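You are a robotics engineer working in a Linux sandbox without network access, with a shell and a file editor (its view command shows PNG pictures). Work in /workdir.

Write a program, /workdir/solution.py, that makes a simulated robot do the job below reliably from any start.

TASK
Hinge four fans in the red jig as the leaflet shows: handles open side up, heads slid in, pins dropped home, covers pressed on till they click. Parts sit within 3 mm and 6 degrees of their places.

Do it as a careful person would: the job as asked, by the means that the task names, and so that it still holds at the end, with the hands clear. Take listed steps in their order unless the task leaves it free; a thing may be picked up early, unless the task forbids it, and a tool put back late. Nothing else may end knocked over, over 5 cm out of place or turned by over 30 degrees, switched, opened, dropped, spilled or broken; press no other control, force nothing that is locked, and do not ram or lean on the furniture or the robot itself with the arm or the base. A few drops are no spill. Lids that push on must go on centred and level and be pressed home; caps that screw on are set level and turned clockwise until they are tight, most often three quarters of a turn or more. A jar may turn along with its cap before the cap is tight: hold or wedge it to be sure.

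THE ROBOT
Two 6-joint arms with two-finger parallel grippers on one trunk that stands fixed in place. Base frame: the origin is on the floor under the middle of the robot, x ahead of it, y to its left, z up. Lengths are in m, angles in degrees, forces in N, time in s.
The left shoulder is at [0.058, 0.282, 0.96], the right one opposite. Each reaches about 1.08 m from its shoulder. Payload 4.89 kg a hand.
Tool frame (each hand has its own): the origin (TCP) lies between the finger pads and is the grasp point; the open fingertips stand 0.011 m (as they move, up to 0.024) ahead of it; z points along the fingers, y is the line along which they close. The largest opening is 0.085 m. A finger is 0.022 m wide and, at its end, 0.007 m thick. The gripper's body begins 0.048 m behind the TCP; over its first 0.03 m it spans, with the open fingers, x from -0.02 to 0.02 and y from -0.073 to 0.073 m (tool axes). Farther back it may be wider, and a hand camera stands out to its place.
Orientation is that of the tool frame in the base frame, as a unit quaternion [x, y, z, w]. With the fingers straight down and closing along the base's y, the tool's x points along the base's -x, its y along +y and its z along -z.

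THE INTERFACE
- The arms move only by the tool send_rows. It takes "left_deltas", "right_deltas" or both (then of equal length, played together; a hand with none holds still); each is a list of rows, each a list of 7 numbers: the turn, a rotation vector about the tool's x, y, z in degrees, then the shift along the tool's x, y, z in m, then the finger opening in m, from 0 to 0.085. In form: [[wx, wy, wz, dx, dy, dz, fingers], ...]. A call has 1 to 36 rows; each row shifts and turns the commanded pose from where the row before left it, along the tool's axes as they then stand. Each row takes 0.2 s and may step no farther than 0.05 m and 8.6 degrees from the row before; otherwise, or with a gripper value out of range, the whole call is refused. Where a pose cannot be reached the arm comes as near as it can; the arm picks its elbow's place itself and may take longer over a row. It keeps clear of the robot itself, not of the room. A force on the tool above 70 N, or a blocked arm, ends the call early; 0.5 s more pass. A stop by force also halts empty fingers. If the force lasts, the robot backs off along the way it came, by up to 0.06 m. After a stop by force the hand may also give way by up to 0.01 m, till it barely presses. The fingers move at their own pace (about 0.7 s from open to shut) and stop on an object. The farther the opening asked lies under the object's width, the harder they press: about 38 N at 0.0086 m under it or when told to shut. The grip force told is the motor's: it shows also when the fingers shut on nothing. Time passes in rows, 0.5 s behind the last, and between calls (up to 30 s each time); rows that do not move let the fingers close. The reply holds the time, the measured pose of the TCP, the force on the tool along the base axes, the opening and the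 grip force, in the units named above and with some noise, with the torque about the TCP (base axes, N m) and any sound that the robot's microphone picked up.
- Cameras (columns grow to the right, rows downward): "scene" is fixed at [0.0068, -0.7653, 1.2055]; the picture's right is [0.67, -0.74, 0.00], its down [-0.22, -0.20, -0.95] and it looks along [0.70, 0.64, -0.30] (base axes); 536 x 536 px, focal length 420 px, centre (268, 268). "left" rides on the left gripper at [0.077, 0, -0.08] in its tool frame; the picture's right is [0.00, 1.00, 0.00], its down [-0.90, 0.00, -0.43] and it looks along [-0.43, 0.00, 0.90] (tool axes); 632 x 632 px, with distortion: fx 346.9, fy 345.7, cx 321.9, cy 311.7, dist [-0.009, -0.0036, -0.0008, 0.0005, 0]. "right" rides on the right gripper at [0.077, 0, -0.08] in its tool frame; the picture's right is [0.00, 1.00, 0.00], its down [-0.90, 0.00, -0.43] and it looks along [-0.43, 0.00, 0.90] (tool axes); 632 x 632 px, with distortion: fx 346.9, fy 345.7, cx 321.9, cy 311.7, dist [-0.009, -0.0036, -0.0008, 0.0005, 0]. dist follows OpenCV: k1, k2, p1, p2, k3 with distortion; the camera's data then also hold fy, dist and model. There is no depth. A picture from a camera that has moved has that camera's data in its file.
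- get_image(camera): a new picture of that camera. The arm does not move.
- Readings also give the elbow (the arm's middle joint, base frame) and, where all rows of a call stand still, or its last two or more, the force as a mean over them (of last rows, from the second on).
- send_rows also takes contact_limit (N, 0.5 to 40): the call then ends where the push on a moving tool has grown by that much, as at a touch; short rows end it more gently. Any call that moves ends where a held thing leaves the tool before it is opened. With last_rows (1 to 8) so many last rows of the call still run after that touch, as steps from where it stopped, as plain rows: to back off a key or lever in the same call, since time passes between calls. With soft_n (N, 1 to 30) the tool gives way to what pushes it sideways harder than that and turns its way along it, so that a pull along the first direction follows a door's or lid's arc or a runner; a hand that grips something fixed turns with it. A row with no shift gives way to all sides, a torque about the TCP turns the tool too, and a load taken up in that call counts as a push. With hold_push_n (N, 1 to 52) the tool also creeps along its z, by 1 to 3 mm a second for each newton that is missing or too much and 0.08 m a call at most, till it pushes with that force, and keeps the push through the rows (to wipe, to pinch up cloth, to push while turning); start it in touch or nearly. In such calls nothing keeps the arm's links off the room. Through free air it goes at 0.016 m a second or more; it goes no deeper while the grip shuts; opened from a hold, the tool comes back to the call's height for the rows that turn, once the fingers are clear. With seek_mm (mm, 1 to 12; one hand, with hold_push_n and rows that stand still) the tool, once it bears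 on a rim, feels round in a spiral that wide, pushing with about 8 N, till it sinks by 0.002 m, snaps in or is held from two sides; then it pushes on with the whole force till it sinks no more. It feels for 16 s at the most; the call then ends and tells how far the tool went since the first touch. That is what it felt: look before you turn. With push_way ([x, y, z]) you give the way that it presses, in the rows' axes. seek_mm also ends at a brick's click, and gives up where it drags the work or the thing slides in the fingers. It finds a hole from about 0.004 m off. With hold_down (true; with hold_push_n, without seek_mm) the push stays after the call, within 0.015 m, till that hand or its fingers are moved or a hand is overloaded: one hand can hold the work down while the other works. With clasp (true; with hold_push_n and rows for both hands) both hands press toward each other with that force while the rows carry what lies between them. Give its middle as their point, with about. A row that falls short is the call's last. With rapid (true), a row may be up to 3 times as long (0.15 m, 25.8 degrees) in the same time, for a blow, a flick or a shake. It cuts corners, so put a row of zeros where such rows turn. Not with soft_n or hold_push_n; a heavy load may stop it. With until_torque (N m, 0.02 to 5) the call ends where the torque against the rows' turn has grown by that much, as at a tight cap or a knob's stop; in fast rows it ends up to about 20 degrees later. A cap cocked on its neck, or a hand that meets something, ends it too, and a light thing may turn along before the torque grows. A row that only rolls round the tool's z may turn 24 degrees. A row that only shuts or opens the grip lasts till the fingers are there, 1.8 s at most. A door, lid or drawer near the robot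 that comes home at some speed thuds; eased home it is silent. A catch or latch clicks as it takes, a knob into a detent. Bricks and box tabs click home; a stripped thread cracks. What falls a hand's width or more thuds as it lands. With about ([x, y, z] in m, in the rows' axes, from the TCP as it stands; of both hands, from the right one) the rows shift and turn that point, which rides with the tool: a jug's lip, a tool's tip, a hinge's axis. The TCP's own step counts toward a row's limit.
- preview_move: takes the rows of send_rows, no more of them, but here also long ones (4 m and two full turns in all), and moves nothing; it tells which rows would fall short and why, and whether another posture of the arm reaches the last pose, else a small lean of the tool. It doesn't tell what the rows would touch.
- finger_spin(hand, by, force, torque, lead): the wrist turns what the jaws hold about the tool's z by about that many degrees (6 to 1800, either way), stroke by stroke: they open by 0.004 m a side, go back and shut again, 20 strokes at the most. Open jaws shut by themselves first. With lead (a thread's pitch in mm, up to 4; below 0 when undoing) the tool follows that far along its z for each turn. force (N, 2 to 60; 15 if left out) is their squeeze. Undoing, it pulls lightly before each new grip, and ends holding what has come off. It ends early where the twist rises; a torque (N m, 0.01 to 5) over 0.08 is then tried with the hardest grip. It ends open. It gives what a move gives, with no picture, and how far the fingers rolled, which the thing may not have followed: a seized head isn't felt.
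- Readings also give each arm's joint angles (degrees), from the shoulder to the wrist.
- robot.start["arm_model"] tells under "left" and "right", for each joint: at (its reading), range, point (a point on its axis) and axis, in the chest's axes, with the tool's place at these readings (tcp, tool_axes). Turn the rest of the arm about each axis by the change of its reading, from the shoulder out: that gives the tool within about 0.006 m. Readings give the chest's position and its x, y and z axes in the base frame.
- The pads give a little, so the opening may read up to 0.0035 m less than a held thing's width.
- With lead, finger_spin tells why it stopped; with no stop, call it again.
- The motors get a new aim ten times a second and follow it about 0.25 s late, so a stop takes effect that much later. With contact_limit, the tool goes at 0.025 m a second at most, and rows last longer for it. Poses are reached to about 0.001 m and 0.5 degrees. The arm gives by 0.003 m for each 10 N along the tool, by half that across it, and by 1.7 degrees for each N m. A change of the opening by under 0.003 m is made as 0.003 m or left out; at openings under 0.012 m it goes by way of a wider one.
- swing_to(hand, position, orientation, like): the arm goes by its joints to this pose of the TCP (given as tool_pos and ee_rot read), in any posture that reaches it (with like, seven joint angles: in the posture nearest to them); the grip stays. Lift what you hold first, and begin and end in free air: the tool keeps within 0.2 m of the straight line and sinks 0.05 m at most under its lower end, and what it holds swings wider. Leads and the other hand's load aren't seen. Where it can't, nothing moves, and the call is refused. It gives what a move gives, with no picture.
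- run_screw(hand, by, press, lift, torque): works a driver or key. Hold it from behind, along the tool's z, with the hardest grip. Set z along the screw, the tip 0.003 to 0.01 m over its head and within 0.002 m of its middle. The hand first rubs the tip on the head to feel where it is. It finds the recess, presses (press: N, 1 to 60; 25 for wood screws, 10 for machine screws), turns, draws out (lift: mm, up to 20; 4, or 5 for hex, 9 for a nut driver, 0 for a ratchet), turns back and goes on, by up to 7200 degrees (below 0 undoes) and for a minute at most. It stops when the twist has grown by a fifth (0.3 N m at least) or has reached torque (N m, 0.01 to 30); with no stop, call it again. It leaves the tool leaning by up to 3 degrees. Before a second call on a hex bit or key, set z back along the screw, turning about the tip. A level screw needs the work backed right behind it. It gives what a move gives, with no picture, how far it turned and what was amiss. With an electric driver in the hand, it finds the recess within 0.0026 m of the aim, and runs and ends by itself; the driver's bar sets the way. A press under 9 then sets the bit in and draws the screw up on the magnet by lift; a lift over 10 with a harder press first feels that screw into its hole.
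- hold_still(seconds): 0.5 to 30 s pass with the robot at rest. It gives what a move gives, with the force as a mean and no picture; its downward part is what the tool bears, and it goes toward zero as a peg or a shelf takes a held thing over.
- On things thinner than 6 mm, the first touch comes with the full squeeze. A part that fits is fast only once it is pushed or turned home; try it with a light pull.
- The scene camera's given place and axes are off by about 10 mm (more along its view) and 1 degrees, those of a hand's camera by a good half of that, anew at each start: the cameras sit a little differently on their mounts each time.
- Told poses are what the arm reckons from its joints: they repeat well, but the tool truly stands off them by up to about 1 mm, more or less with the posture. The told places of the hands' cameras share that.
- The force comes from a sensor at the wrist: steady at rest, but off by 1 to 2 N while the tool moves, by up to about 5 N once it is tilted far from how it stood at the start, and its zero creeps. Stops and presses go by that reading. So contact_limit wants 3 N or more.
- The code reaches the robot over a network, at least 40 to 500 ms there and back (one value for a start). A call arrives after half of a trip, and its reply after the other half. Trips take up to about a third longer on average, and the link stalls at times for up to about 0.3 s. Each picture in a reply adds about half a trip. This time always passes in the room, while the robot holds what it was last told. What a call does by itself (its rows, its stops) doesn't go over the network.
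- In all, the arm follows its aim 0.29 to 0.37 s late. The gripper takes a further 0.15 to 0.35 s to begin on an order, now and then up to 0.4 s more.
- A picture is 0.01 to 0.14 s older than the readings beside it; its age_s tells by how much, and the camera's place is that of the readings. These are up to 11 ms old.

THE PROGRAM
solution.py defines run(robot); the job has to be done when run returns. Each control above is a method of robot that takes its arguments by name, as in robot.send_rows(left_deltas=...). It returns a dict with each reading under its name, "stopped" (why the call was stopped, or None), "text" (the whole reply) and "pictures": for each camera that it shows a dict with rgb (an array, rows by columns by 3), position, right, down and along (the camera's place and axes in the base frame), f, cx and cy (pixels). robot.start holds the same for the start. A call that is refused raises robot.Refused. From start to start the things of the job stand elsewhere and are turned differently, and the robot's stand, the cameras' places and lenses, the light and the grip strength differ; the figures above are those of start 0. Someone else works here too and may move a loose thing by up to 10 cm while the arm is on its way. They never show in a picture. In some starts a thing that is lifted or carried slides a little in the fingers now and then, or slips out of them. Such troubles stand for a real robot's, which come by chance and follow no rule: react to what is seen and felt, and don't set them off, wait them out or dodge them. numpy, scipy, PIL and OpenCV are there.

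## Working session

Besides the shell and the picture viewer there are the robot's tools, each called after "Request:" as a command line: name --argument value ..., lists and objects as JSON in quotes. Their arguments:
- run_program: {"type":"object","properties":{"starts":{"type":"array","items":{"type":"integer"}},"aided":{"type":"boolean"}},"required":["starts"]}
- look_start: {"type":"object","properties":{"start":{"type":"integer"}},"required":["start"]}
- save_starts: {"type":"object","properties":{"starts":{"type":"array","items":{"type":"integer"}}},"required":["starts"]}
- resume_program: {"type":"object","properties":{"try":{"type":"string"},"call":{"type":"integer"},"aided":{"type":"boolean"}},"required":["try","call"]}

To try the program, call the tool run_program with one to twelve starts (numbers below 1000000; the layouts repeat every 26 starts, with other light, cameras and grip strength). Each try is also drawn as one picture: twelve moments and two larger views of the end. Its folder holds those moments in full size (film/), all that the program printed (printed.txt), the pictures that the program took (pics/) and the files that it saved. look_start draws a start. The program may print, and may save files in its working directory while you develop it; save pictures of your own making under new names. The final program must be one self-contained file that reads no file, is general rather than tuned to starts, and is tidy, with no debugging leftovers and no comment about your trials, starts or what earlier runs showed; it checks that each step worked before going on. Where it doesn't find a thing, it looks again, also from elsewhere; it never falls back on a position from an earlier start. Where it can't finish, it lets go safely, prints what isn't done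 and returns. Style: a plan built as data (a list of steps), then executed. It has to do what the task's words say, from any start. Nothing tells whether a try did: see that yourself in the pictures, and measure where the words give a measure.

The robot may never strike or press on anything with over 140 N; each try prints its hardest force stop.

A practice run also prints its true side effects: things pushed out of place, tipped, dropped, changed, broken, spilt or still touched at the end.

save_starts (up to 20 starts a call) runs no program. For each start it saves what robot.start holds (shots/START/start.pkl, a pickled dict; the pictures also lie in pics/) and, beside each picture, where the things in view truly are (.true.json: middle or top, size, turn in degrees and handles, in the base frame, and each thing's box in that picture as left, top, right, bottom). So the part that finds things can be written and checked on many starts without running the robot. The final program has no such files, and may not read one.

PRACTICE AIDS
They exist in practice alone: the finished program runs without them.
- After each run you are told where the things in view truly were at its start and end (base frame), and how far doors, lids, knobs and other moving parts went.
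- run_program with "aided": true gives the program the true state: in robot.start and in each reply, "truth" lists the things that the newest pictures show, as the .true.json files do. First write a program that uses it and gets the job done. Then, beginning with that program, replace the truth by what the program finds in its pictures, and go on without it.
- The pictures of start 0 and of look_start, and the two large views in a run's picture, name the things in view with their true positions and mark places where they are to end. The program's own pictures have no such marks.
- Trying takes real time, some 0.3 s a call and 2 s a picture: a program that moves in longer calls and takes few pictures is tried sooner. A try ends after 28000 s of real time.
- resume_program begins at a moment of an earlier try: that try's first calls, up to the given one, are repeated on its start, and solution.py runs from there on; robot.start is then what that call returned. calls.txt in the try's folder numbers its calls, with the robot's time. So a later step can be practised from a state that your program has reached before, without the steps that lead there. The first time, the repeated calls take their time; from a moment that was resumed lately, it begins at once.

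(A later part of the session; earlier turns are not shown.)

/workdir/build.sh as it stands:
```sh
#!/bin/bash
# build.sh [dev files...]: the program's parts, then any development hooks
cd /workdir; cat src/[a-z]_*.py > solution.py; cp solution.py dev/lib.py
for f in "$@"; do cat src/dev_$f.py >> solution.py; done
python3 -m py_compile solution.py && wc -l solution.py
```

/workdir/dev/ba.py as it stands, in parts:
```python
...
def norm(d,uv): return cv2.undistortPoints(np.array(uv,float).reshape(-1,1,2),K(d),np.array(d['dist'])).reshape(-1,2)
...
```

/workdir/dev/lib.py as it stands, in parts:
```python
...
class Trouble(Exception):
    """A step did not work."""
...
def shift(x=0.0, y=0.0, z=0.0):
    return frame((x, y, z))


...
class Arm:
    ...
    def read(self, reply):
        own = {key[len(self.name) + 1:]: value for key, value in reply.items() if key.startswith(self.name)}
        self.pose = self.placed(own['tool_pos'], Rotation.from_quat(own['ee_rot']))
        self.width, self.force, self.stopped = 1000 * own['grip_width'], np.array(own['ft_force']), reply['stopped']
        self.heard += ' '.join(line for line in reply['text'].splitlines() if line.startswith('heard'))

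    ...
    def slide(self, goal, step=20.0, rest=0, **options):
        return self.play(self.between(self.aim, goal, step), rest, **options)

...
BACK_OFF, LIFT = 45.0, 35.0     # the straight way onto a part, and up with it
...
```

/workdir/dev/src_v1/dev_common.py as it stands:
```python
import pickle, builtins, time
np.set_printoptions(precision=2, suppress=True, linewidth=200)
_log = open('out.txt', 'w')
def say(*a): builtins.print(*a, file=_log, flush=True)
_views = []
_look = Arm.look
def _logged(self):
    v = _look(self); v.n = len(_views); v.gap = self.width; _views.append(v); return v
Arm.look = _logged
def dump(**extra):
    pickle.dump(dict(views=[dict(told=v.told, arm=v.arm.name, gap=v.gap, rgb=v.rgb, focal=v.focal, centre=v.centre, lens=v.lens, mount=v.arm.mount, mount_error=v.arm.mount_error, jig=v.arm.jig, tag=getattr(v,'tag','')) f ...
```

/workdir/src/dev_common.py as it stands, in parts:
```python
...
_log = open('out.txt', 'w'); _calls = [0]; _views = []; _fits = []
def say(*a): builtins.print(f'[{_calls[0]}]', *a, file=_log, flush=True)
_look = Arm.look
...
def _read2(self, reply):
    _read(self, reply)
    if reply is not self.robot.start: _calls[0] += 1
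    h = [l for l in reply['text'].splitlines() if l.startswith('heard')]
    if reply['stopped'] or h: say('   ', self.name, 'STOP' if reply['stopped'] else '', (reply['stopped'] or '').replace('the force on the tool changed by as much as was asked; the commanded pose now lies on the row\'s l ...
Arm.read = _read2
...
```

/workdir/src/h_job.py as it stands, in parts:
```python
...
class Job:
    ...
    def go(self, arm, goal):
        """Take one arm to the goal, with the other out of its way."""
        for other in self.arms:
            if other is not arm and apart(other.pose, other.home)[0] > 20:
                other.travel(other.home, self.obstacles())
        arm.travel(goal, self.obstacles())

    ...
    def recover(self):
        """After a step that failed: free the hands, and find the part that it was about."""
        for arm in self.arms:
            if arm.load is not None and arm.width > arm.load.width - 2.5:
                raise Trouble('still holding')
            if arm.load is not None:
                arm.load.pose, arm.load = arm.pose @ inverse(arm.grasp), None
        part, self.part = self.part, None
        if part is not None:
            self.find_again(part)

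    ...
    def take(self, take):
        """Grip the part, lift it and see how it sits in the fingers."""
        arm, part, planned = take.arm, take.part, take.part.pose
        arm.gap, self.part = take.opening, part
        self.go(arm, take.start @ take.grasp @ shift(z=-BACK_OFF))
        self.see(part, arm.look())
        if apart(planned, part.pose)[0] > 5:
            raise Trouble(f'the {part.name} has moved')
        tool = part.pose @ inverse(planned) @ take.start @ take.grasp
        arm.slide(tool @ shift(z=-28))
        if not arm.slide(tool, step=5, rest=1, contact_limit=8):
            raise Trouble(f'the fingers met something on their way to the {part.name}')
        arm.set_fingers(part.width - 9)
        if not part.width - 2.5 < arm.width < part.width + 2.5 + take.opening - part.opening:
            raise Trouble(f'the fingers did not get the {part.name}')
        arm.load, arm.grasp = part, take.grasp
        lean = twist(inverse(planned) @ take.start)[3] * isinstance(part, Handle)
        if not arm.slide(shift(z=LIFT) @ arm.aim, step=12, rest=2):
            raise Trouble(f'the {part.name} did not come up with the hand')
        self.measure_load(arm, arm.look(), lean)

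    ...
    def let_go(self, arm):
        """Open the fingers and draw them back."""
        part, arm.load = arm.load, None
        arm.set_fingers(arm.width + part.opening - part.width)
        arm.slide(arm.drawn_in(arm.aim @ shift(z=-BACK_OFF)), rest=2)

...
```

View /workdir/dev/o.png

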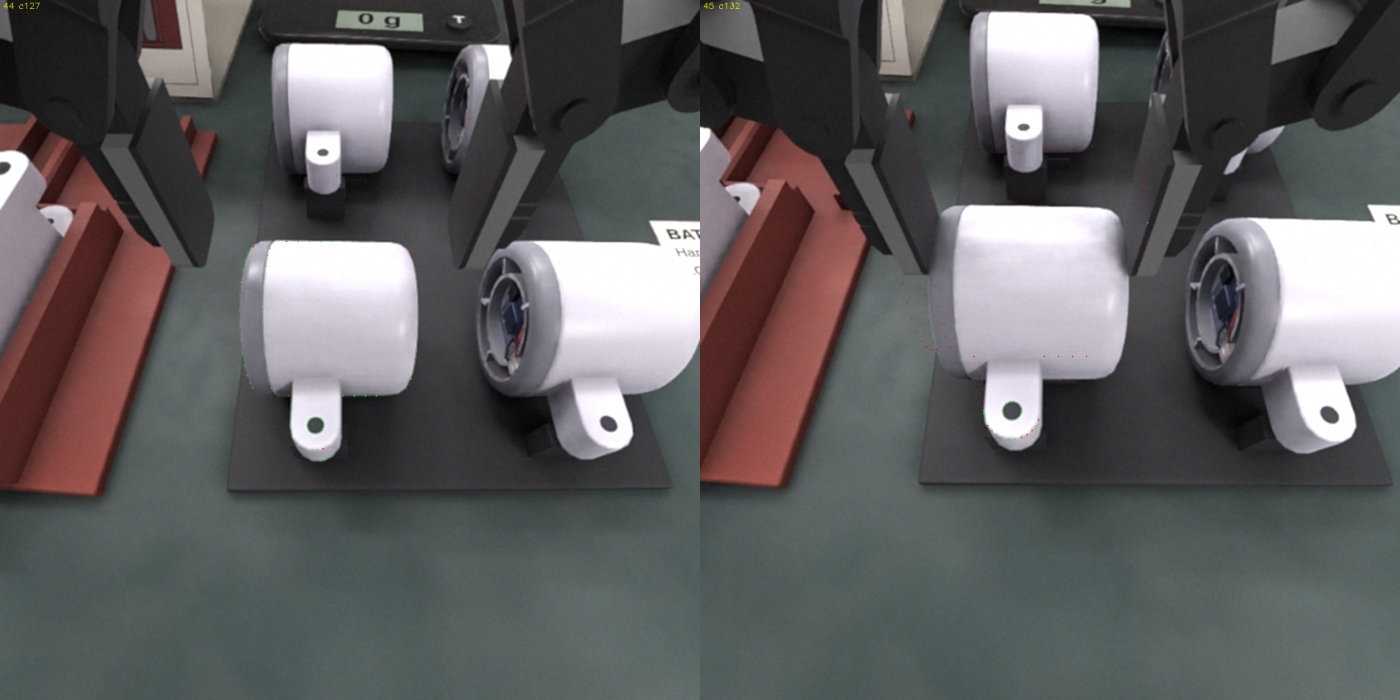

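```bash
cd /workdir; python3 - <<'E'
import re
s=open('src/h_job.py').read()
s=s.replace("""                raise Trouble('still holding')
            if arm.load is not None:
""","""                part = arm.load
                if np.linalg.norm((arm.pose - self.taken_at)[:2, 3]) > 10:
                    self.go(arm, shift(z=LIFT) @ self.taken_at)
                arm.slide(self.taken_at, step=4, rest=1, contact_limit=5)
                part.pose = self.taken_from
                self.let_go(arm)
            if arm.load is not None:
""")
s=s.replace("""        arm.load, arm.grasp = part, take.grasp
""","""        arm.load, arm.grasp = part, take.grasp
        self.taken_at, self.taken_from = tool, part.pose
""")
open('src/h_job.py','w').write(s)
s=open('src/dev_common.py').read()
s=s.replace("def say(*a): builtins.print(f'[{_calls[0]}]', *a,","_t = [0]\ndef say(*a): builtins.print(f'[{_calls[0]} {_t[0]:.1f}]', *a,")
s=s.replace("    if reply is not self.robot.start: _calls[0] += 1\n","    if reply is not self.robot.start: _calls[0] += 1\n    _t[0] = reply['t']\n")
open('src/dev_common.py','w').write(s)
E
./build.sh common
```

```text
1353 solution.py
```

Request:
run_program --starts '[14,15,16,17,18,19,20,21,22,23,24,25]'

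```text
start 14: the program ran to its end; ended at 641 s after 292 calls; force stops 0; side effects: hinge cover1 on the floor; picture: runs/017_start14/film.png
truly, at the start (base frame, m): open fan handle middle [0.754, 0.353, 0.779], turned -29.0 degrees; loose fan head middle [0.804, -0.374, 0.792], turned -5.0 degrees; hinge pin middle [0.685, -0.068, 0.78], turned -91.0 degrees; open fan handle middle [0.898, 0.117, 0.779], turned -1.0 degrees; loose fan head middle [0.929, -0.385, 0.792], turned -5.0 degrees; hinge pin middle [0.684, -0.108, 0.78], turned -91.0 degrees; open fan handle middle [0.963, 0.192, 0.779], turned 179.0 degrees; loose fan head middle [0.797, -0.464, 0.792], turned -5.0 degrees; hinge pin middle [0.684, -0.148, 0.78], turned -91.0 degrees; open fan handle middle [1.052, 0.299, 0.779], turned -122.0 degrees; loose fan head middle [0.921, -0.475, 0.792], turned -5.0 degrees; hinge pin middle [0.683, -0.188, 0.78], turned -91.0 degrees; grey handle cover middle [0.755, 0.12, 0.774], turned 1.0 degrees; grey handle cover middle [0.754, 0.171, 0.774], turned 2.0 degrees; grey handle cover middle [0.753, 0.222, 0.774], turned 1.0 degrees; grey handle cover middle [0.752, 0.273, 0.774], turned 0.0 degrees
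truly, at the end (base frame, m): open fan handle middle [0.809, -0.165, 0.794], turned 0.0 degrees; loose fan head middle [0.886, -0.17, 0.794], turned 0.0 degrees; hinge pin middle [0.685, -0.068, 0.78], turned -91.0 degrees; open fan handle middle [0.809, -0.255, 0.794], turned 0.0 degrees; loose fan head middle [1.011, -0.49, 0.797], turned 16.0 degrees; hinge pin middle [0.855, -0.075, 0.797], turned -80.0 degrees; open fan handle middle [0.809, -0.075, 0.794], turned 0.0 degrees; loose fan head middle [0.887, -0.259, 0.794], turned 0.0 degrees; open fan handle middle [0.809, 0.015, 0.794], turned 0.0 degrees; loose fan head middle [0.886, -0.08, 0.794], turned 0.0 degrees; grey handle cover middle [0.285, -0.209, 0.055], turned -9.0 degrees; grey handle cover middle [0.754, 0.171, 0.774], turned 2.0 degrees; grey handle cover middle [0.753, 0.222, 0.774], turned 1.0 degrees; grey handle cover middle [0.752, 0.273, 0.774], turned 0.0 degrees; pin block middle [0.684, -0.128, 0.769], turned -91.0 degrees; cover rest middle [0.753, 0.201, 0.767], turned -89.0 degrees
truly, parts that move: kitchen scale tare button slides from 0 (shut) to 2 (open) mm: -0 at the start, -0 to -0 on the way, -0 at the end; spray bottle trigger turns from 0 (shut) to 20 (open) degrees: -0 at the start, -0 to -0 on the way, -0 at the end
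not done: slide_head 135.0 no loose head is to be seen
not done: drop_pin 135.0 the lane is not ready
gave up: press_cover -135.0 the cover is not to be seen in the fingers

start 15: the program ran to its end; ended at 672 s after 347 calls; force stops 0; side effects: none; picture: runs/017_start15/film.png
truly, at the start (base frame, m): open fan handle middle [0.789, 0.201, 0.779], turned 94.0 degrees; loose fan head middle [0.772, -0.549, 0.792], turned -3.0 degrees; hinge pin middle [0.657, -0.281, 0.78], turned -93.0 degrees; open fan handle middle [0.817, 0.002, 0.779], turned 171.0 degrees; loose fan head middle [0.897, -0.555, 0.792], turned -3.0 degrees; hinge pin middle [0.655, -0.321, 0.78], turned -93.0 degrees; open fan handle middle [0.935, 0.092, 0.779], turned -77.0 degrees; loose fan head middle [0.768, -0.639, 0.792], turned -3.0 degrees; hinge pin middle [0.653, -0.361, 0.78], turned -93.0 degrees; open fan handle middle [0.828, 0.084, 0.779], turned -4.0 degrees; loose fan head middle [0.893, -0.645, 0.792], turned -3.0 degrees; hinge pin middle [0.652, -0.401, 0.78], turned -93.0 degrees; grey handle cover middle [0.674, -0.036, 0.774], turned -10.0 degrees; grey handle cover middle [0.682, 0.014, 0.774], turned -9.0 degrees; grey handle cover middle [0.69, 0.064, 0.774], turned -9.0 degrees; grey handle cover middle [0.699, 0.114, 0.774], turned -10.0 degrees
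truly, at the end (base frame, m): open fan handle middle [0.759, -0.225, 0.794], turned 0.0 degrees; loose fan head middle [0.836, -0.41, 0.794], turned 0.0 degrees; open fan handle middle [0.759, -0.405, 0.794], turned 0.0 degrees; loose fan head middle [0.836, -0.229, 0.794], turned 0.0 degrees; open fan handle middle [0.759, -0.135, 0.794], turned -1.0 degrees; loose fan head middle [0.836, -0.32, 0.794], turned 0.0 degrees; open fan handle middle [0.759, -0.315, 0.794], turned 0.0 degrees; loose fan head middle [0.836, -0.14, 0.794], turned 0.0 degrees; hinge pin middle [0.805, -0.136, 0.797], turned -99.0 degrees; grey handle cover middle [0.759, -0.405, 0.814], turned 0.0 degrees; grey handle cover middle [0.759, -0.315, 0.814], turned 0.0 degrees; grey handle cover middle [0.759, -0.225, 0.814], turned 1.0 degrees; grey handle cover middle [0.76, -0.135, 0.817], turned 0.0 degrees; spray bottle middle [0.77, 0.35, 0.895], turned -90.0 degrees; pin block middle [0.654, -0.341, 0.769], turned -93.0 degrees
truly, parts that move: kitchen scale tare button slides from 0 (shut) to 2 (open) mm: -0 at the start, -0 to -0 on the way, -0 at the end; spray bottle trigger turns from 0 (shut) to 20 (open) degrees: -0 at the start, -0 to -0 on the way, -0 at the end
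not done: press_cover 135.0 no loose cover is to be seen

start 16: the program ran to its end; ended at 555 s after 242 calls; force stops 0; side effects: hinge pin1 on the floor; hinge pin3 on the floor; picture: runs/017_start16/film.png
truly, at the start (base frame, m): open fan handle middle [0.797, 0.015, 0.779], turned -2.0 degrees; loose fan head middle [0.628, -0.488, 0.792], turned 4.0 degrees; hinge pin middle [0.573, -0.187, 0.78], turned -87.0 degrees; open fan handle middle [0.783, 0.087, 0.779], turned 7.0 degrees; loose fan head middle [0.753, -0.478, 0.792], turned 4.0 degrees; hinge pin middle [0.575, -0.227, 0.78], turned -87.0 degrees; open fan handle middle [0.642, 0.253, 0.779], turned 152.0 degrees; loose fan head middle [0.635, -0.578, 0.792], turned 4.0 degrees; hinge pin middle [0.577, -0.267, 0.78], turned -87.0 degrees; open fan handle middle [0.936, 0.137, 0.779], turned -58.0 degrees; loose fan head middle [0.76, -0.568, 0.792], turned 4.0 degrees; hinge pin middle [0.58, -0.307, 0.78], turned -87.0 degrees; grey handle cover middle [0.629, 0.02, 0.774], turned 6.0 degrees; grey handle cover middle [0.624, 0.071, 0.774], turned 6.0 degrees; grey handle cover middle [0.619, 0.122, 0.774], turned 6.0 degrees; grey handle cover middle [0.614, 0.172, 0.774], turned 5.0 degrees
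truly, at the end (base frame, m): open fan handle middle [0.708, -0.355, 0.794], turned 0.0 degrees; loose fan head middle [0.785, -0.27, 0.794], turned 0.0 degrees; open fan handle middle [0.708, -0.266, 0.794], turned 0.0 degrees; loose fan head middle [0.785, -0.18, 0.794], turned 0.0 degrees; hinge pin middle [0.564, -0.214, 0.781], turned 1.0 degrees; open fan handle middle [0.708, -0.176, 0.794], turned 0.0 degrees; loose fan head middle [0.785, -0.36, 0.794], turned 0.0 degrees; open fan handle middle [0.708, -0.085, 0.794], turned 0.0 degrees; loose fan head middle [0.785, -0.09, 0.794], turned 0.0 degrees; hinge pin middle [0.58, -0.307, 0.78], turned -87.0 degrees; grey handle cover middle [0.629, 0.02, 0.774], turned 6.0 degrees; grey handle cover middle [0.624, 0.071, 0.774], turned 6.0 degrees; grey handle cover middle [0.619, 0.122, 0.774], turned 6.0 degrees; grey handle cover middle [0.614, 0.172, 0.774], turned 5.0 degrees; pin block middle [0.576, -0.247, 0.769], turned -87.0 degrees; head rest middle [0.695, -0.528, 0.772], turned -86.0 degrees
truly, parts that move: kitchen scale tare button slides from 0 (shut) to 2 (open) mm: -0 at the start, -0 to -0 on the way, -0 at the end; spray bottle trigger turns from 0 (shut) to 20 (open) degrees: -0 at the start, -0 to -0 on the way, -0 at the end
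gave up: drop_pin -135.0 the pin does not go in

start 17: the program ran to its end; ended at 633 s after 329 calls; force stops 0; side effects: none; picture: runs/017_start17/film.png
truly, at the start (base frame, m): open fan handle middle [0.85, 0.105, 0.779], turned 169.0 degrees; loose fan head middle [0.765, -0.387, 0.792], turned 9.0 degrees; hinge pin middle [0.638, -0.012, 0.78], turned -81.0 degrees; open fan handle middle [0.764, 0.34, 0.779], turned -166.0 degrees; loose fan head middle [0.889, -0.368, 0.792], turned 9.0 degrees; hinge pin middle [0.644, -0.051, 0.78], turned -81.0 degrees; open fan handle middle [0.887, 0.19, 0.779], turned -27.0 degrees; loose fan head middle [0.779, -0.476, 0.792], turned 9.0 degrees; hinge pin middle [0.65, -0.091, 0.78], turned -81.0 degrees; open fan handle middle [0.967, 0.349, 0.779], turned -17.0 degrees; loose fan head middle [0.903, -0.456, 0.792], turned 9.0 degrees; hinge pin middle [0.656, -0.13, 0.78], turned -81.0 degrees; grey handle cover middle [0.692, 0.111, 0.774], turned -4.0 degrees; grey handle cover middle [0.696, 0.161, 0.774], turned -4.0 degrees; grey handle cover middle [0.699, 0.212, 0.774], turned -4.0 degrees; grey handle cover middle [0.703, 0.263, 0.774], turned -5.0 degrees
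truly, at the end (base frame, m): open fan handle middle [0.759, -0.255, 0.794], turned 0.0 degrees; loose fan head middle [0.836, -0.26, 0.794], turned 0.0 degrees; open fan handle middle [0.759, -0.075, 0.794], turned 0.0 degrees; loose fan head middle [0.836, -0.08, 0.794], turned -1.0 degrees; open fan handle middle [0.759, -0.165, 0.794], turned 0.0 degrees; loose fan head middle [0.836, -0.169, 0.794], turned 0.0 degrees; open fan handle middle [0.759, 0.015, 0.794], turned 0.0 degrees; loose fan head middle [0.836, 0.01, 0.794], turned -1.0 degrees; grey handle cover middle [0.759, -0.255, 0.814], turned 0.0 degrees; grey handle cover middle [0.759, -0.165, 0.814], turned 0.0 degrees; grey handle cover middle [0.759, 0.015, 0.814], turned 0.0 degrees; grey handle cover middle [0.759, -0.075, 0.814], turned 1.0 degrees; spray bottle middle [0.77, 0.5, 0.895], turned -90.0 degrees
truly, parts that move: kitchen scale tare button slides from 0 (shut) to 2 (open) mm: -0 at the start, -0 to -0 on the way, -0 at the end; spray bottle trigger turns from 0 (shut) to 20 (open) degrees: -0 at the start, -0 to -0 on the way, -0 at the end

start 18: the program ran to its end; ended at 606 s after 294 calls; force stops 0; side effects: hinge pin1 on the floor; picture: runs/017_start18/film.png
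truly, at the start (base frame, m): open fan handle middle [0.77, 0.043, 0.779], turned -180.0 degrees; loose fan head middle [0.617, -0.498, 0.792], turned -3.0 degrees; hinge pin middle [0.574, -0.182, 0.78], turned -80.0 degrees; open fan handle middle [0.73, 0.151, 0.779], turned 59.0 degrees; loose fan head middle [0.742, -0.504, 0.792], turned -3.0 degrees; hinge pin middle [0.581, -0.221, 0.78], turned -80.0 degrees; open fan handle middle [0.909, 0.252, 0.779], turned 152.0 degrees; loose fan head middle [0.613, -0.588, 0.792], turned -3.0 degrees; hinge pin middle [0.587, -0.261, 0.78], turned -80.0 degrees; open fan handle middle [0.898, 0.171, 0.779], turned -3.0 degrees; loose fan head middle [0.738, -0.594, 0.792], turned -3.0 degrees; hinge pin middle [0.594, -0.3, 0.78], turned -80.0 degrees; grey handle cover middle [0.616, 0.011, 0.774], turned -2.0 degrees; grey handle cover middle [0.617, 0.062, 0.774], turned -1.0 degrees; grey handle cover middle [0.618, 0.113, 0.774], turned -1.0 degrees; grey handle cover middle [0.62, 0.164, 0.774], turned -3.0 degrees
truly, at the end (base frame, m): open fan handle middle [0.709, -0.355, 0.794], turned 0.0 degrees; loose fan head middle [0.785, -0.269, 0.794], turned 0.0 degrees; open fan handle middle [0.708, -0.265, 0.794], turned 0.0 degrees; loose fan head middle [0.786, -0.179, 0.794], turned 0.0 degrees; hinge pin middle [0.532, -0.226, 0.762], turned 111.0 degrees; open fan handle middle [0.708, -0.085, 0.794], turned 0.0 degrees; loose fan head middle [0.786, -0.36, 0.794], turned 0.0 degrees; hinge pin middle [0.542, -0.262, 0.763], turned -87.0 degrees; open fan handle middle [0.708, -0.175, 0.794], turned 0.0 degrees; loose fan head middle [0.785, -0.09, 0.794], turned 0.0 degrees; hinge pin middle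 [0.535, -0.309, 0.762], turned -81.0 degrees; grey handle cover middle [0.616, 0.011, 0.774], turned -2.0 degrees; grey handle cover middle [0.617, 0.062, 0.774], turned -1.0 degrees; grey handle cover middle [0.618, 0.113, 0.774], turned -1.0 degrees; grey handle cover middle [0.62, 0.164, 0.774], turned -3.0 degrees; spray bottle middle [0.72, 0.4, 0.895], turned -90.0 degrees
truly, parts that move: spray bottle trigger turns from 0 (shut) to 20 (open) degrees: -0 at the start, -0 to -0 on the way, -0 at the end; kitchen scale tare button slides from 0 (shut) to 2 (open) mm: -0 at the start, -0 to -0 on the way, -0 at the end
not done: drop_pin -135.0 the pin does not go in
not done: drop_pin -45.0 the pin does not go in
not done: drop_pin 45.0 no pin can be brought to the lane
not done: drop_pin 135.0 no pin can be brought to the lane
not done: press_cover -135.0 the lane is not ready
not done: press_cover -45.0 the lane is not ready
not done: press_cover 45.0 the lane is not ready
not done: press_cover 135.0 the lane is not ready

start 19: the program ran to its end; ended at 779 s after 326 calls; force stops 0; side effects: hinge pin3 on the floor; hinge pin4 on the floor; picture: runs/017_start19/film.png
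truly, at the start (base frame, m): open fan handle middle [0.851, 0.139, 0.779], turned 0.0 degrees; loose fan head middle [0.801, -0.378, 0.792], turned 6.0 degrees; hinge pin middle [0.685, -0.042, 0.78], turned -99.0 degrees; open fan handle middle [0.993, 0.161, 0.779], turned -8.0 degrees; loose fan head middle [0.925, -0.366, 0.792], turned 6.0 degrees; hinge pin middle [0.679, -0.081, 0.78], turned -99.0 degrees; open fan handle middle [0.878, 0.224, 0.779], turned -7.0 degrees; loose fan head middle [0.81, -0.468, 0.792], turned 6.0 degrees; hinge pin middle [0.674, -0.121, 0.78], turned -99.0 degrees; open fan handle middle [0.991, 0.313, 0.779], turned -175.0 degrees; loose fan head middle [0.934, -0.455, 0.792], turned 6.0 degrees; hinge pin middle [0.668, -0.16, 0.78], turned -99.0 degrees; grey handle cover middle [0.711, 0.129, 0.774], turned -1.0 degrees; grey handle cover middle [0.712, 0.18, 0.774], turned -1.0 degrees; grey handle cover middle [0.714, 0.231, 0.774], turned -1.0 degrees; grey handle cover middle [0.715, 0.282, 0.774], turned -2.0 degrees
truly, at the end (base frame, m): open fan handle middle [0.809, -0.255, 0.794], turned 0.0 degrees; loose fan head middle [0.885, -0.259, 0.794], turned 0.0 degrees; hinge pin middle [0.855, -0.075, 0.797], turned -95.0 degrees; open fan handle middle [0.809, -0.075, 0.794], turned 0.0 degrees; loose fan head middle [0.886, -0.08, 0.794], turned 0.0 degrees; hinge pin middle [0.856, -0.166, 0.797], turned -85.0 degrees; open fan handle middle [0.809, -0.165, 0.794], turned 0.0 degrees; loose fan head middle [0.886, -0.17, 0.794], turned 0.0 degrees; hinge pin middle [0.973, -0.153, 0.003], turned 80.0 degrees; open fan handle middle [0.809, 0.015, 0.794], turned 0.0 degrees; loose fan head middle [0.886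, 0.01, 0.794], turned 0.0 degrees; grey handle cover middle [0.809, -0.165, 0.814], turned 0.0 degrees; grey handle cover middle [0.809, -0.075, 0.814], turned 0.0 degrees; grey handle cover middle [0.713, 0.231, 0.774], turned -1.0 degrees; grey handle cover middle [0.715, 0.282, 0.774], turned -2.0 degrees; spray bottle middle [0.82, 0.5, 0.895], turned -90.0 degrees
truly, parts that move: kitchen scale tare button slides from 0 (shut) to 2 (open) mm: -0 at the start, -0 to -0 on the way, -0 at the end; spray bottle trigger turns from 0 (shut) to 20 (open) degrees: -0 at the start, -0 to -0 on the way, -0 at the end; fan head turns from 0 (shut) to 80 (open) degrees: -0 at the start, -0 to -0 on the way, -0 at the end
not done: drop_pin -135.0 the pin does not go in
not done: drop_pin 135.0 no pin can be brought to the lane
not done: press_cover -135.0 the lane is not ready
not done: press_cover 135.0 the lane is not ready

start 20: the program ran to its end; ended at 552 s after 287 calls; force stops 0; side effects: none; picture: runs/017_start20/film.png
truly, at the start (base frame, m): open fan handle middle [0.895, 0.041, 0.779], turned -5.0 degrees; loose fan head middle [0.708, -0.471, 0.792], turned 3.0 degrees; hinge pin middle [0.696, -0.123, 0.78], turned -90.0 degrees; open fan handle middle [0.993, 0.128, 0.779], turned -21.0 degrees; loose fan head middle [0.832, -0.465, 0.792], turned 3.0 degrees; hinge pin middle [0.696, -0.163, 0.78], turned -90.0 degrees; open fan handle middle [0.916, 0.236, 0.779], turned 90.0 degrees; loose fan head middle [0.712, -0.561, 0.792], turned 3.0 degrees; hinge pin middle [0.696, -0.203, 0.78], turned -90.0 degrees; open fan handle middle [0.853, 0.18, 0.779], turned 82.0 degrees; loose fan head middle [0.837,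 -0.555, 0.792], turned 3.0 degrees; hinge pin middle [0.696, -0.243, 0.78], turned -90.0 degrees; grey handle cover middle [0.744, 0.033, 0.774], turned -7.0 degrees; grey handle cover middle [0.75, 0.083, 0.774], turned -6.0 degrees; grey handle cover middle [0.757, 0.134, 0.774], turned -7.0 degrees; grey handle cover middle [0.763, 0.185, 0.774], turned -8.0 degrees
truly, at the end (base frame, m): open fan handle middle [0.809, -0.356, 0.794], turned 0.0 degrees; loose fan head middle [0.886, -0.36, 0.794], turned 0.0 degrees; hinge pin middle [0.638, -0.123, 0.763], turned -91.0 degrees; open fan handle middle [0.808, -0.175, 0.794], turned 0.0 degrees; loose fan head middle [0.886, -0.18, 0.794], turned 0.0 degrees; hinge pin middle [0.64, -0.165, 0.763], turned -88.0 degrees; open fan handle middle [0.809, -0.085, 0.794], turned 0.0 degrees; loose fan head middle [0.885, -0.27, 0.794], turned 0.0 degrees; hinge pin middle [0.644, -0.208, 0.763], turned 95.0 degrees; open fan handle middle [0.808, -0.266, 0.794], turned 0.0 degrees; loose fan head middle [0.885, -0.09, 0.794], turned 0.0 degrees; grey handle cover middle [0.809, -0.356, 0.814], turned 0.0 degrees; grey handle cover middle [0.75, 0.083, 0.774], turned -6.0 degrees; grey handle cover middle [0.757, 0.134, 0.774], turned -7.0 degrees; grey handle cover middle [0.763, 0.185, 0.774], turned -8.0 degrees; spray bottle middle [0.82, 0.4, 0.895], turned -90.0 degrees
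truly, parts that move: kitchen scale tare button slides from 0 (shut) to 2 (open) mm: -0 at the start, -0 to -0 on the way, -0 at the end; spray bottle trigger turns from 0 (shut) to 20 (open) degrees: -0 at the start, -0 to -0 on the way, -0 at the end
not done: drop_pin -45.0 no pin can be brought to the lane
not done: drop_pin 45.0 no pin can be brought to the lane
not done: drop_pin 135.0 no pin can be brought to the lane
not done: press_cover -45.0 the lane is not ready
not done: press_cover 45.0 the lane is not ready
not done: press_cover 135.0 the lane is not ready

start 21: the program ran to its end; ended at 660 s after 323 calls; force stops 0; side effects: hinge pin2 on the floor; picture: runs/017_start21/film.png
truly, at the start (base frame, m): open fan handle middle [0.956, 0.194, 0.779], turned -156.0 degrees; loose fan head middle [0.733, -0.49, 0.792], turned -6.0 degrees; hinge pin middle [0.629, -0.245, 0.78], turned -79.0 degrees; open fan handle middle [0.861, 0.028, 0.779], turned -43.0 degrees; loose fan head middle [0.858, -0.503, 0.792], turned -6.0 degrees; hinge pin middle [0.636, -0.285, 0.78], turned -79.0 degrees; open fan handle middle [0.905, 0.109, 0.779], turned 6.0 degrees; loose fan head middle [0.724, -0.58, 0.792], turned -6.0 degrees; hinge pin middle [0.644, -0.324, 0.78], turned -79.0 degrees; open fan handle middle [0.799, 0.209, 0.779], turned 117.0 degrees; loose fan head middle [0.848, -0.593, 0.792], turned -6.0 degrees; hinge pin middle [0.652, -0.363, 0.78], turned -79.0 degrees; grey handle cover middle [0.691, 0.033, 0.774], turned 6.0 degrees; grey handle cover middle [0.685, 0.084, 0.774], turned 7.0 degrees; grey handle cover middle [0.68, 0.134, 0.774], turned 7.0 degrees; grey handle cover middle [0.674, 0.185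, 0.774], turned 5.0 degrees
truly, at the end (base frame, m): open fan handle middle [0.758, -0.085, 0.794], turned -1.0 degrees; loose fan head middle [0.836, -0.36, 0.794], turned 0.0 degrees; hinge pin middle [0.805, -0.356, 0.797], turned -81.0 degrees; open fan handle middle [0.759, -0.356, 0.794], turned 0.0 degrees; loose fan head middle [0.835, -0.18, 0.794], turned 0.0 degrees; hinge pin middle [0.417, -0.318, 0.003], turned -79.0 degrees; open fan handle middle [0.759, -0.265, 0.794], turned 0.0 degrees; loose fan head middle [0.836, -0.269, 0.794], turned 0.0 degrees; hinge pin middle [0.805, -0.264, 0.797], turned -78.0 degrees; open fan handle middle [0.758, -0.175, 0.794], turned 0.0 degrees; loose fan head middle [0.836, -0.089, 0.794], turned 0.0 degrees; hinge pin middle [0.603, -0.37, 0.763], turned -75.0 degrees; grey handle cover middle [0.759, -0.356, 0.814], turned 0.0 degrees; grey handle cover middle [0.759, -0.265, 0.814], turned 0.0 degrees; grey handle cover middle [0.68, 0.134, 0.774], turned 7.0 degrees; grey handle cover middle [0.674, 0.185, 0.774], turned 5.0 degrees
truly, parts that move: kitchen scale tare button slides from 0 (shut) to 2 (open) mm: -0 at the start, -0 to -0 on the way, -0 at the end
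not done: drop_pin 45.0 no pin can be brought to the lane
not done: drop_pin 135.0 no pin can be brought to the lane
not done: press_cover 45.0 the lane is not ready
not done: press_cover 135.0 the lane is not ready

start 22: the program ran to its end; ended at 480 s after 213 calls; force stops 0; side effects: none; picture: runs/017_start22/film.png
truly, at the start (base frame, m): open fan handle middle [0.924, 0.106, 0.779], turned -6.0 degrees; loose fan head middle [0.776, -0.396, 0.792], turned 0.0 degrees; hinge pin middle [0.686, -0.003, 0.78], turned -91.0 degrees; open fan handle middle [0.901, 0.175, 0.779], turned -4.0 degrees; loose fan head middle [0.901, -0.396, 0.792], turned 0.0 degrees; hinge pin middle [0.685, -0.043, 0.78], turned -91.0 degrees; open fan handle middle [0.747, 0.362, 0.779], turned 103.0 degrees; loose fan head middle [0.776, -0.486, 0.792], turned 0.0 degrees; hinge pin middle [0.685, -0.083, 0.78], turned -91.0 degrees; open fan handle middle [0.977, 0.277, 0.779], turned -92.0 degrees; loose fan head middle [0.901, -0.486, 0.792], turned 0.0 degrees; hinge pin middle [0.685, -0.123, 0.78], turned -91.0 degrees; grey handle cover middle [0.735, 0.109, 0.774], turned 0.0 degrees; grey handle cover middle [0.735, 0.16, 0.774], turned 0.0 degrees; grey handle cover middle [0.735, 0.211, 0.774], turned 0.0 degrees; grey handle cover middle [0.735, 0.262, 0.774], turned -1.0 degrees
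truly, at the end (base frame, m): open fan handle middle [0.809, -0.255, 0.794], turned 0.0 degrees; loose fan head middle [0.776, -0.396, 0.792], turned 0.0 degrees; hinge pin middle [0.686, -0.003, 0.78], turned -91.0 degrees; open fan handle middle [0.803, -0.262, 0.824], turned 0.0 degrees; loose fan head middle [0.901, -0.396, 0.792], turned 0.0 degrees; hinge pin middle [0.685, -0.043, 0.78], turned -91.0 degrees; open fan handle middle [0.794, -0.123, 0.776], turned 1.0 degrees; loose fan head middle [0.886, -0.17, 0.794], turned -1.0 degrees; hinge pin middle [0.685, -0.083, 0.78], turned -91.0 degrees; open fan handle middle [0.809, -0.165, 0.794], turned 0.0 degrees; loose fan head middle [0.901, -0.486, 0.792], turned 0.0 degrees; hinge pin middle [0.855, -0.165, 0.797], turned -69.0 degrees; grey handle cover middle [0.809, -0.165, 0.814], turned 0.0 degrees; grey handle cover middle [0.735, 0.16, 0.774], turned 0.0 degrees; grey handle cover middle [0.735, 0.211, 0.774], turned 0.0 degrees; grey handle cover middle [0.735, 0.262, 0.774], turned -1.0 degrees
truly, parts that move: kitchen scale tare button slides from 0 (shut) to 2 (open) mm: -0 at the start, -0 to -0 on the way, -0 at the end; spray bottle trigger turns from 0 (shut) to 20 (open) degrees: -0 at the start, -0 to -0 on the way, -0 at the end
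not done: seat_handle -135.0 the left arm was held up: stopped in row 25 (left hand): the held thing left the tool; the commanded pose is now the measured one
not done: seat_handle 45.0 no loose handle is to be seen
not done: seat_handle 135.0 no loose handle is to be seen
not done: slide_head -135.0 the lane is not ready
not done: slide_head 45.0 the lane is not ready
not done: slide_head 135.0 the lane is not ready
not done: drop_pin -135.0 the lane is not ready
not done: drop_pin 45.0 the lane is not ready
not done: drop_pin 135.0 the lane is not ready
not done: press_cover -135.0 the lane is not ready
not done: press_cover 45.0 the lane is not ready
not done: press_cover 135.0 the lane is not ready

start 23: the program ran to its end; ended at 708 s after 337 calls; force stops 0; side effects: none; picture: runs/017_start23/film.png
truly, at the start (base frame, m): open fan handle middle [0.865, 0.013, 0.779], turned -21.0 degrees; loose fan head middle [0.699, -0.488, 0.792], turned -7.0 degrees; hinge pin middle [0.632, -0.072, 0.78], turned -80.0 degrees; open fan handle middle [0.784, 0.196, 0.779], turned -102.0 degrees; loose fan head middle [0.823, -0.504, 0.792], turned -7.0 degrees; hinge pin middle [0.64, -0.111, 0.78], turned -80.0 degrees; open fan handle middle [0.904, 0.113, 0.779], turned 4.0 degrees; loose fan head middle [0.688, -0.578, 0.792], turned -7.0 degrees; hinge pin middle [0.647, -0.151, 0.78], turned -80.0 degrees; open fan handle middle [0.994, 0.243, 0.779], turned -73.0 degrees; loose fan head middle [0.812, -0.593, 0.792], turned -7.0 degrees; hinge pin middle [0.654, -0.19, 0.78], turned -80.0 degrees; grey handle cover middle [0.673, 0.039, 0.774], turned 2.0 degrees; grey handle cover middle [0.672, 0.09, 0.774], turned 2.0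 degrees; grey handle cover middle [0.67, 0.141, 0.774], turned 2.0 degrees; grey handle cover middle [0.669, 0.192, 0.774], turned 1.0 degrees
truly, at the end (base frame, m): open fan handle middle [0.759, -0.355, 0.794], turned 0.0 degrees; loose fan head middle [0.836, -0.359, 0.794], turned 0.0 degrees; open fan handle middle [0.759, -0.265, 0.794], turned 0.0 degrees; loose fan head middle [0.836, -0.18, 0.794], turned 0.0 degrees; open fan handle middle [0.759, -0.175, 0.794], turned 0.0 degrees; loose fan head middle [0.836, -0.27, 0.794], turned -1.0 degrees; open fan handle middle [0.759, -0.085, 0.794], turned 0.0 degrees; loose fan head middle [0.836, -0.089, 0.794], turned 0.0 degrees; grey handle cover middle [0.759, -0.355, 0.814], turned 1.0 degrees; grey handle cover middle [0.759, -0.265, 0.814], turned 0.0 degrees; grey handle cover middle [0.759, -0.175, 0.814], turned 0.0 degrees; grey handle cover middle [0.759, -0.085, 0.814], turned 0.0 degrees; spray bottle middle [0.77, 0.4, 0.895], turned -90.0 degrees
truly, parts that move: spray bottle trigger turns from 0 (shut) to 20 (open) degrees: -0 at the start, -0 to -0 on the way, -0 at the end; kitchen scale tare button slides from 0 (shut) to 2 (open) mm: -0 at the start, -0 to -0 on the way, -0 at the end; carton flap turns from 0 (shut) to 150 (open) degrees: 100 at the start, 100 to 100 on the way, 100 at the end

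start 24: the program ran to its end; ended at 698 s after 354 calls; force stops 0; side effects: none; picture: runs/017_start24/film.png
truly, at the start (base frame, m): open fan handle middle [0.847, -0.003, 0.779], turned 0.0 degrees; loose fan head middle [0.772, -0.489, 0.792], turned 4.0 degrees; hinge pin middle [0.657, -0.18, 0.78], turned -94.0 degrees; open fan handle middle [0.826, 0.043, 0.779], turned -1.0 degrees; loose fan head middle [0.897, -0.48, 0.792], turned 4.0 degrees; hinge pin middle [0.654, -0.22, 0.78], turned -94.0 degrees; open fan handle middle [0.917, 0.107, 0.779], turned 1.0 degrees; loose fan head middle [0.779, -0.579, 0.792], turned 4.0 degrees; hinge pin middle [0.652, -0.26, 0.78], turned -94.0 degrees; open fan handle middle [0.949, 0.147, 0.779], turned -177.0 degrees; loose fan head middle [0.903, -0.57, 0.792], turned 4.0 degrees; hinge pin middle [0.649, -0.299, 0.78], turned -94.0 degrees; grey handle cover middle [0.671, 0.016, 0.774], turned -1.0 degrees; grey handle cover middle [0.672, 0.067, 0.774], turned -1.0 degrees; grey handle cover middle [0.673, 0.118, 0.774], turned -1.0 degrees; grey handle cover middle [0.674, 0.169, 0.774], turned -2.0 degrees
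truly, at the end (base frame, m): open fan handle middle [0.759, -0.356, 0.794], turned 0.0 degrees; loose fan head middle [0.836, -0.36, 0.794], turned 0.0 degrees; open fan handle middle [0.759, -0.265, 0.794], turned 0.0 degrees; loose fan head middle [0.836, -0.18, 0.794], turned 0.0 degrees; open fan handle middle [0.759, -0.176, 0.794], turned 0.0 degrees; loose fan head middle [0.836, -0.27, 0.794], turned 0.0 degrees; hinge pin middle [0.805, -0.176, 0.797], turned -96.0 degrees; open fan handle middle [0.759, -0.085, 0.794], turned 0.0 degrees; loose fan head middle [0.836, -0.09, 0.794], turned 0.0 degrees; grey handle cover middle [0.759, -0.356, 0.814], turned 0.0 degrees; grey handle cover middle [0.759, -0.265, 0.814], turned 0.0 degrees; grey handle cover middle [0.759, -0.176, 0.814], turned 0.0 degrees; grey handle cover middle [0.759, -0.085, 0.814], turned 0.0 degrees; spray bottle trigger middle [0.77, 0.436, 0.985], turned to -0.0 degrees (shut 0.0, open 20.0); spray bottle middle [0.77, 0.4, 0.895], turned -90.0 degrees; pin block middle [0.653, -0.24, 0.769], turned -94.0 degrees
truly, parts that move: spray bottle trigger turns from 0 (shut) to 20 (open) degrees: -0 at the start, -0 to -0 on the way, -0 at the end; kitchen scale tare button slides from 0 (shut) to 2 (open) mm: -0 at the start, -0 to -0 on the way, -0 at the end

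start 25: the program ran to its end; ended at 659 s after 338 calls; force stops 0; side effects: none; picture: runs/017_start25/film.png
truly, at the start (base frame, m): open fan handle middle [0.937, 0.298, 0.779], turned -68.0 degrees; loose fan head middle [0.707, -0.363, 0.792], turned -8.0 degrees; hinge pin middle [0.643, -0.075, 0.78], turned -88.0 degrees; open fan handle middle [0.839, 0.164, 0.779], turned 2.0 degrees; loose fan head middle [0.831, -0.381, 0.792], turned -8.0 degrees; hinge pin middle [0.645, -0.115, 0.78], turned -88.0 degrees; open fan handle middle [0.838, 0.21, 0.779], turned 2.0 degrees; loose fan head middle [0.695, -0.452, 0.792], turned -8.0 degrees; hinge pin middle [0.646, -0.155, 0.78], turned -88.0 degrees; open fan handle middle [0.825, 0.336, 0.779], turned 56.0 degrees; loose fan head middle [0.818, -0.47, 0.792], turned -8.0 degrees; hinge pin middle [0.648, -0.195, 0.78], turned -88.0 degrees; grey handle cover middle [0.684, 0.135, 0.774], turned -9.0 degrees; grey handle cover middle [0.692, 0.185, 0.774], turned -9.0 degrees; grey handle cover middle [0.7, 0.236, 0.774], turned -9.0 degrees; grey handle cover middle [0.708, 0.286, 0.774], turned -10.0 degrees
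truly, at the end (base frame, m): open fan handle middle [0.759, 0.015, 0.794], turned 0.0 degrees; loose fan head middle [0.836, -0.17, 0.794], turned 0.0 degrees; open fan handle middle [0.759, -0.255, 0.794], turned 0.0 degrees; loose fan head middle [0.835, 0.01, 0.794], turned 0.0 degrees; hinge pin middle [0.585, -0.116, 0.762], turned -92.0 degrees; open fan handle middle [0.758, -0.075, 0.794], turned 0.0 degrees; loose fan head middle [0.836, -0.259, 0.794], turned 0.0 degrees; open fan handle middle [0.759, -0.165, 0.794], turned 0.0 degrees; loose fan head middle [0.835, -0.08, 0.794], turned 0.0 degrees; hinge pin middle [0.598, -0.198, 0.763], turned -87.0 degrees; grey handle cover middle [0.615, 0.068, 0.763], turned -9.0 degrees; grey handle cover middle [0.759, -0.255, 0.814], turned 0.0 degrees; grey handle cover middle [0.759, -0.165, 0.814], turned 0.0 degrees; grey handle cover middle [0.708, 0.286, 0.774], turned -10.0 degrees; spray bottle middle [0.77, 0.5, 0.895], turned -90.0 degrees
truly, parts that move: spray bottle trigger turns from 0 (shut) to 20 (open) degrees: -0 at the start, -0 to -0 on the way, -0 at the end; kitchen scale tare button slides from 0 (shut) to 2 (open) mm: -0 at the start, -0 to -0 on the way, -0 at the end
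not done: drop_pin 45.0 the fingers did not get the pin
not done: drop_pin 135.0 no pin can be brought to the lane
not done: press_cover 45.0 the lane is not ready
not done: press_cover 135.0 the lane is not ready
```

```bash
cd /workdir; for s in 14 15 16 17 18 19 20 21 22 23 24 25; do echo "== $s"; grep -E "TROUBLE|left the tool|thud" runs/017_start$s/out.txt | grep -v "lane is not ready" | grep -v "no .* can be brought" | grep -v "TROUBLE.*left the tool"| grep -v "no loose" | sed 's/; the commanded pose is now the measured one//; s/stopped in //' | cut -c1-170; done
```

```text
== 14
[193 416.0]     right STOP row 10 (right hand): the held thing left the tool at [ 117.86 -134.32  129.3 ] F [-0.1 -1.4 -1.1] w 46.8
[269 570.7] TROUBLE the cover does not go down on the handle
[291 634.9] TROUBLE the cover is not to be seen in the fingers
[292 640.8]     right STOP row 24 (right hand): the held thing left the tool heard: thud at [-211.     74.33   75.47] F [-0.1 -0.6  0.4] w 11.2
== 15
[303 580.2]     right STOP row 5 (right hand): the held thing left the tool at [-61.84 385.02  72.95] F [-1.3  0.4 -0.1] w 10.9
[303 580.2] TROUBLE the cover did not come up with the hand
[333 643.3] TROUBLE the cover does not click
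== 16
[124 292.9] TROUBLE the head does not go between the rails
[203 469.3] TROUBLE the pin does not go in
[206 480.4]     right   heard: thud, thud, thud, thud at [-138.94   33.49   66.94] F [-0.7  0.4  0.6] w 16.8
[207 482.4]     right   heard: thud, thud, thud, thud at [-145.9    33.78  111.05] F [-0.8  0.1  0.1] w 16.8
[222 511.4] TROUBLE the pin does not go in
[241 551.0] TROUBLE the pin does not go in
[242 554.7]     right STOP row 15 (right hand): the held thing left the tool heard: thud at [-134.64  -46.62   87.4 ] F [-0.5  0.5  0.2] w 0.0
== 17
== 18
[186 388.6] TROUBLE the pin does not go in
[205 427.0] TROUBLE the pin does not go in
[208 437.6]     right   heard: thud, thud at [-139.1    37.78   66.61] F [-0.2 -0.1  0.5] w 16.7
[209 439.4]     right   heard: thud at [-145.85   38.21  111.21] F [-0.1 -0.4  0.2] w 16.7
[224 464.3] TROUBLE the pin does not go in
[243 501.9] TROUBLE the pin does not go in
[262 539.2] TROUBLE the pin does not go in
[284 582.0] TROUBLE the pin does not go in
== 19
[198 481.3] TROUBLE the pin does not go in
[201 492.6]     right   heard: thud at [-143.5   -39.37   66.05] F [-0.1  0.2  0.3] w 16.9
[202 494.7]     right   heard: thud, thud, thud, thud at [-150.27  -38.99  110.77] F [-0.4 -0.3 -0.6] w 16.9
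[217 525.0] TROUBLE the pin does not go in
[220 536.5]     right   heard: thud, thud at [-138.1    -0.4    66.48] F [-0.1  0.   0.3] w 16.9
[221 538.6]     right   heard: thud, thud at [-145.07   -0.22  111.2 ] F [-0.2 -0.6 -0.7] w 16.9
[244 587.6] TROUBLE the pin does not go in
== 20
[87 178.2] TROUBLE the handle is not where it was
[193 374.1] TROUBLE the pin does not go in
[229 439.2] TROUBLE the pin does not go in
[256 489.7] TROUBLE the pin does not go in
== 21
[199 413.7] TROUBLE the pin does not go in
[220 454.2] TROUBLE the pin does not go in
[223 464.5]     right   heard: thud at [-125.7   -64.77   66.77] F [-0.4 -0.1  0. ] w 16.8
[224 466.4]     right   heard: thud, thud, thud, thud at [-132.3   -65.13  111.37] F [ 0.1 -0.2 -0.1] w 16.8
[256 521.4] TROUBLE the pin does not go in
== 22
[69 150.9] TROUBLE the handle is not where it was
[91 202.7]     left STOP row 3 (left hand): the held thing left the tool at [ -39.17 -153.1   101.87] F [-0.6 -1.6  5. ] w 12.2
[116 265.3]     left STOP row 25 (left hand): the held thing left the tool at [-37.03 -75.09 109.01] F [ 0.2 -0.9  1.2] w 12.2
== 23
== 24
[285 549.9] TROUBLE the cover does not go down on the handle
== 25
[184 365.8] TROUBLE the pin does not go in
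[238 465.3] TROUBLE the pin does not go in
[257 501.3] TROUBLE the pin does not go in
[270 526.4] TROUBLE the fingers did not get the pin
[282 544.9]     right STOP row 7 (right hand): the held thing left the tool at [-174.23  165.93   72.24] F [ 0.7  0.  -0.3] w 11.5
```

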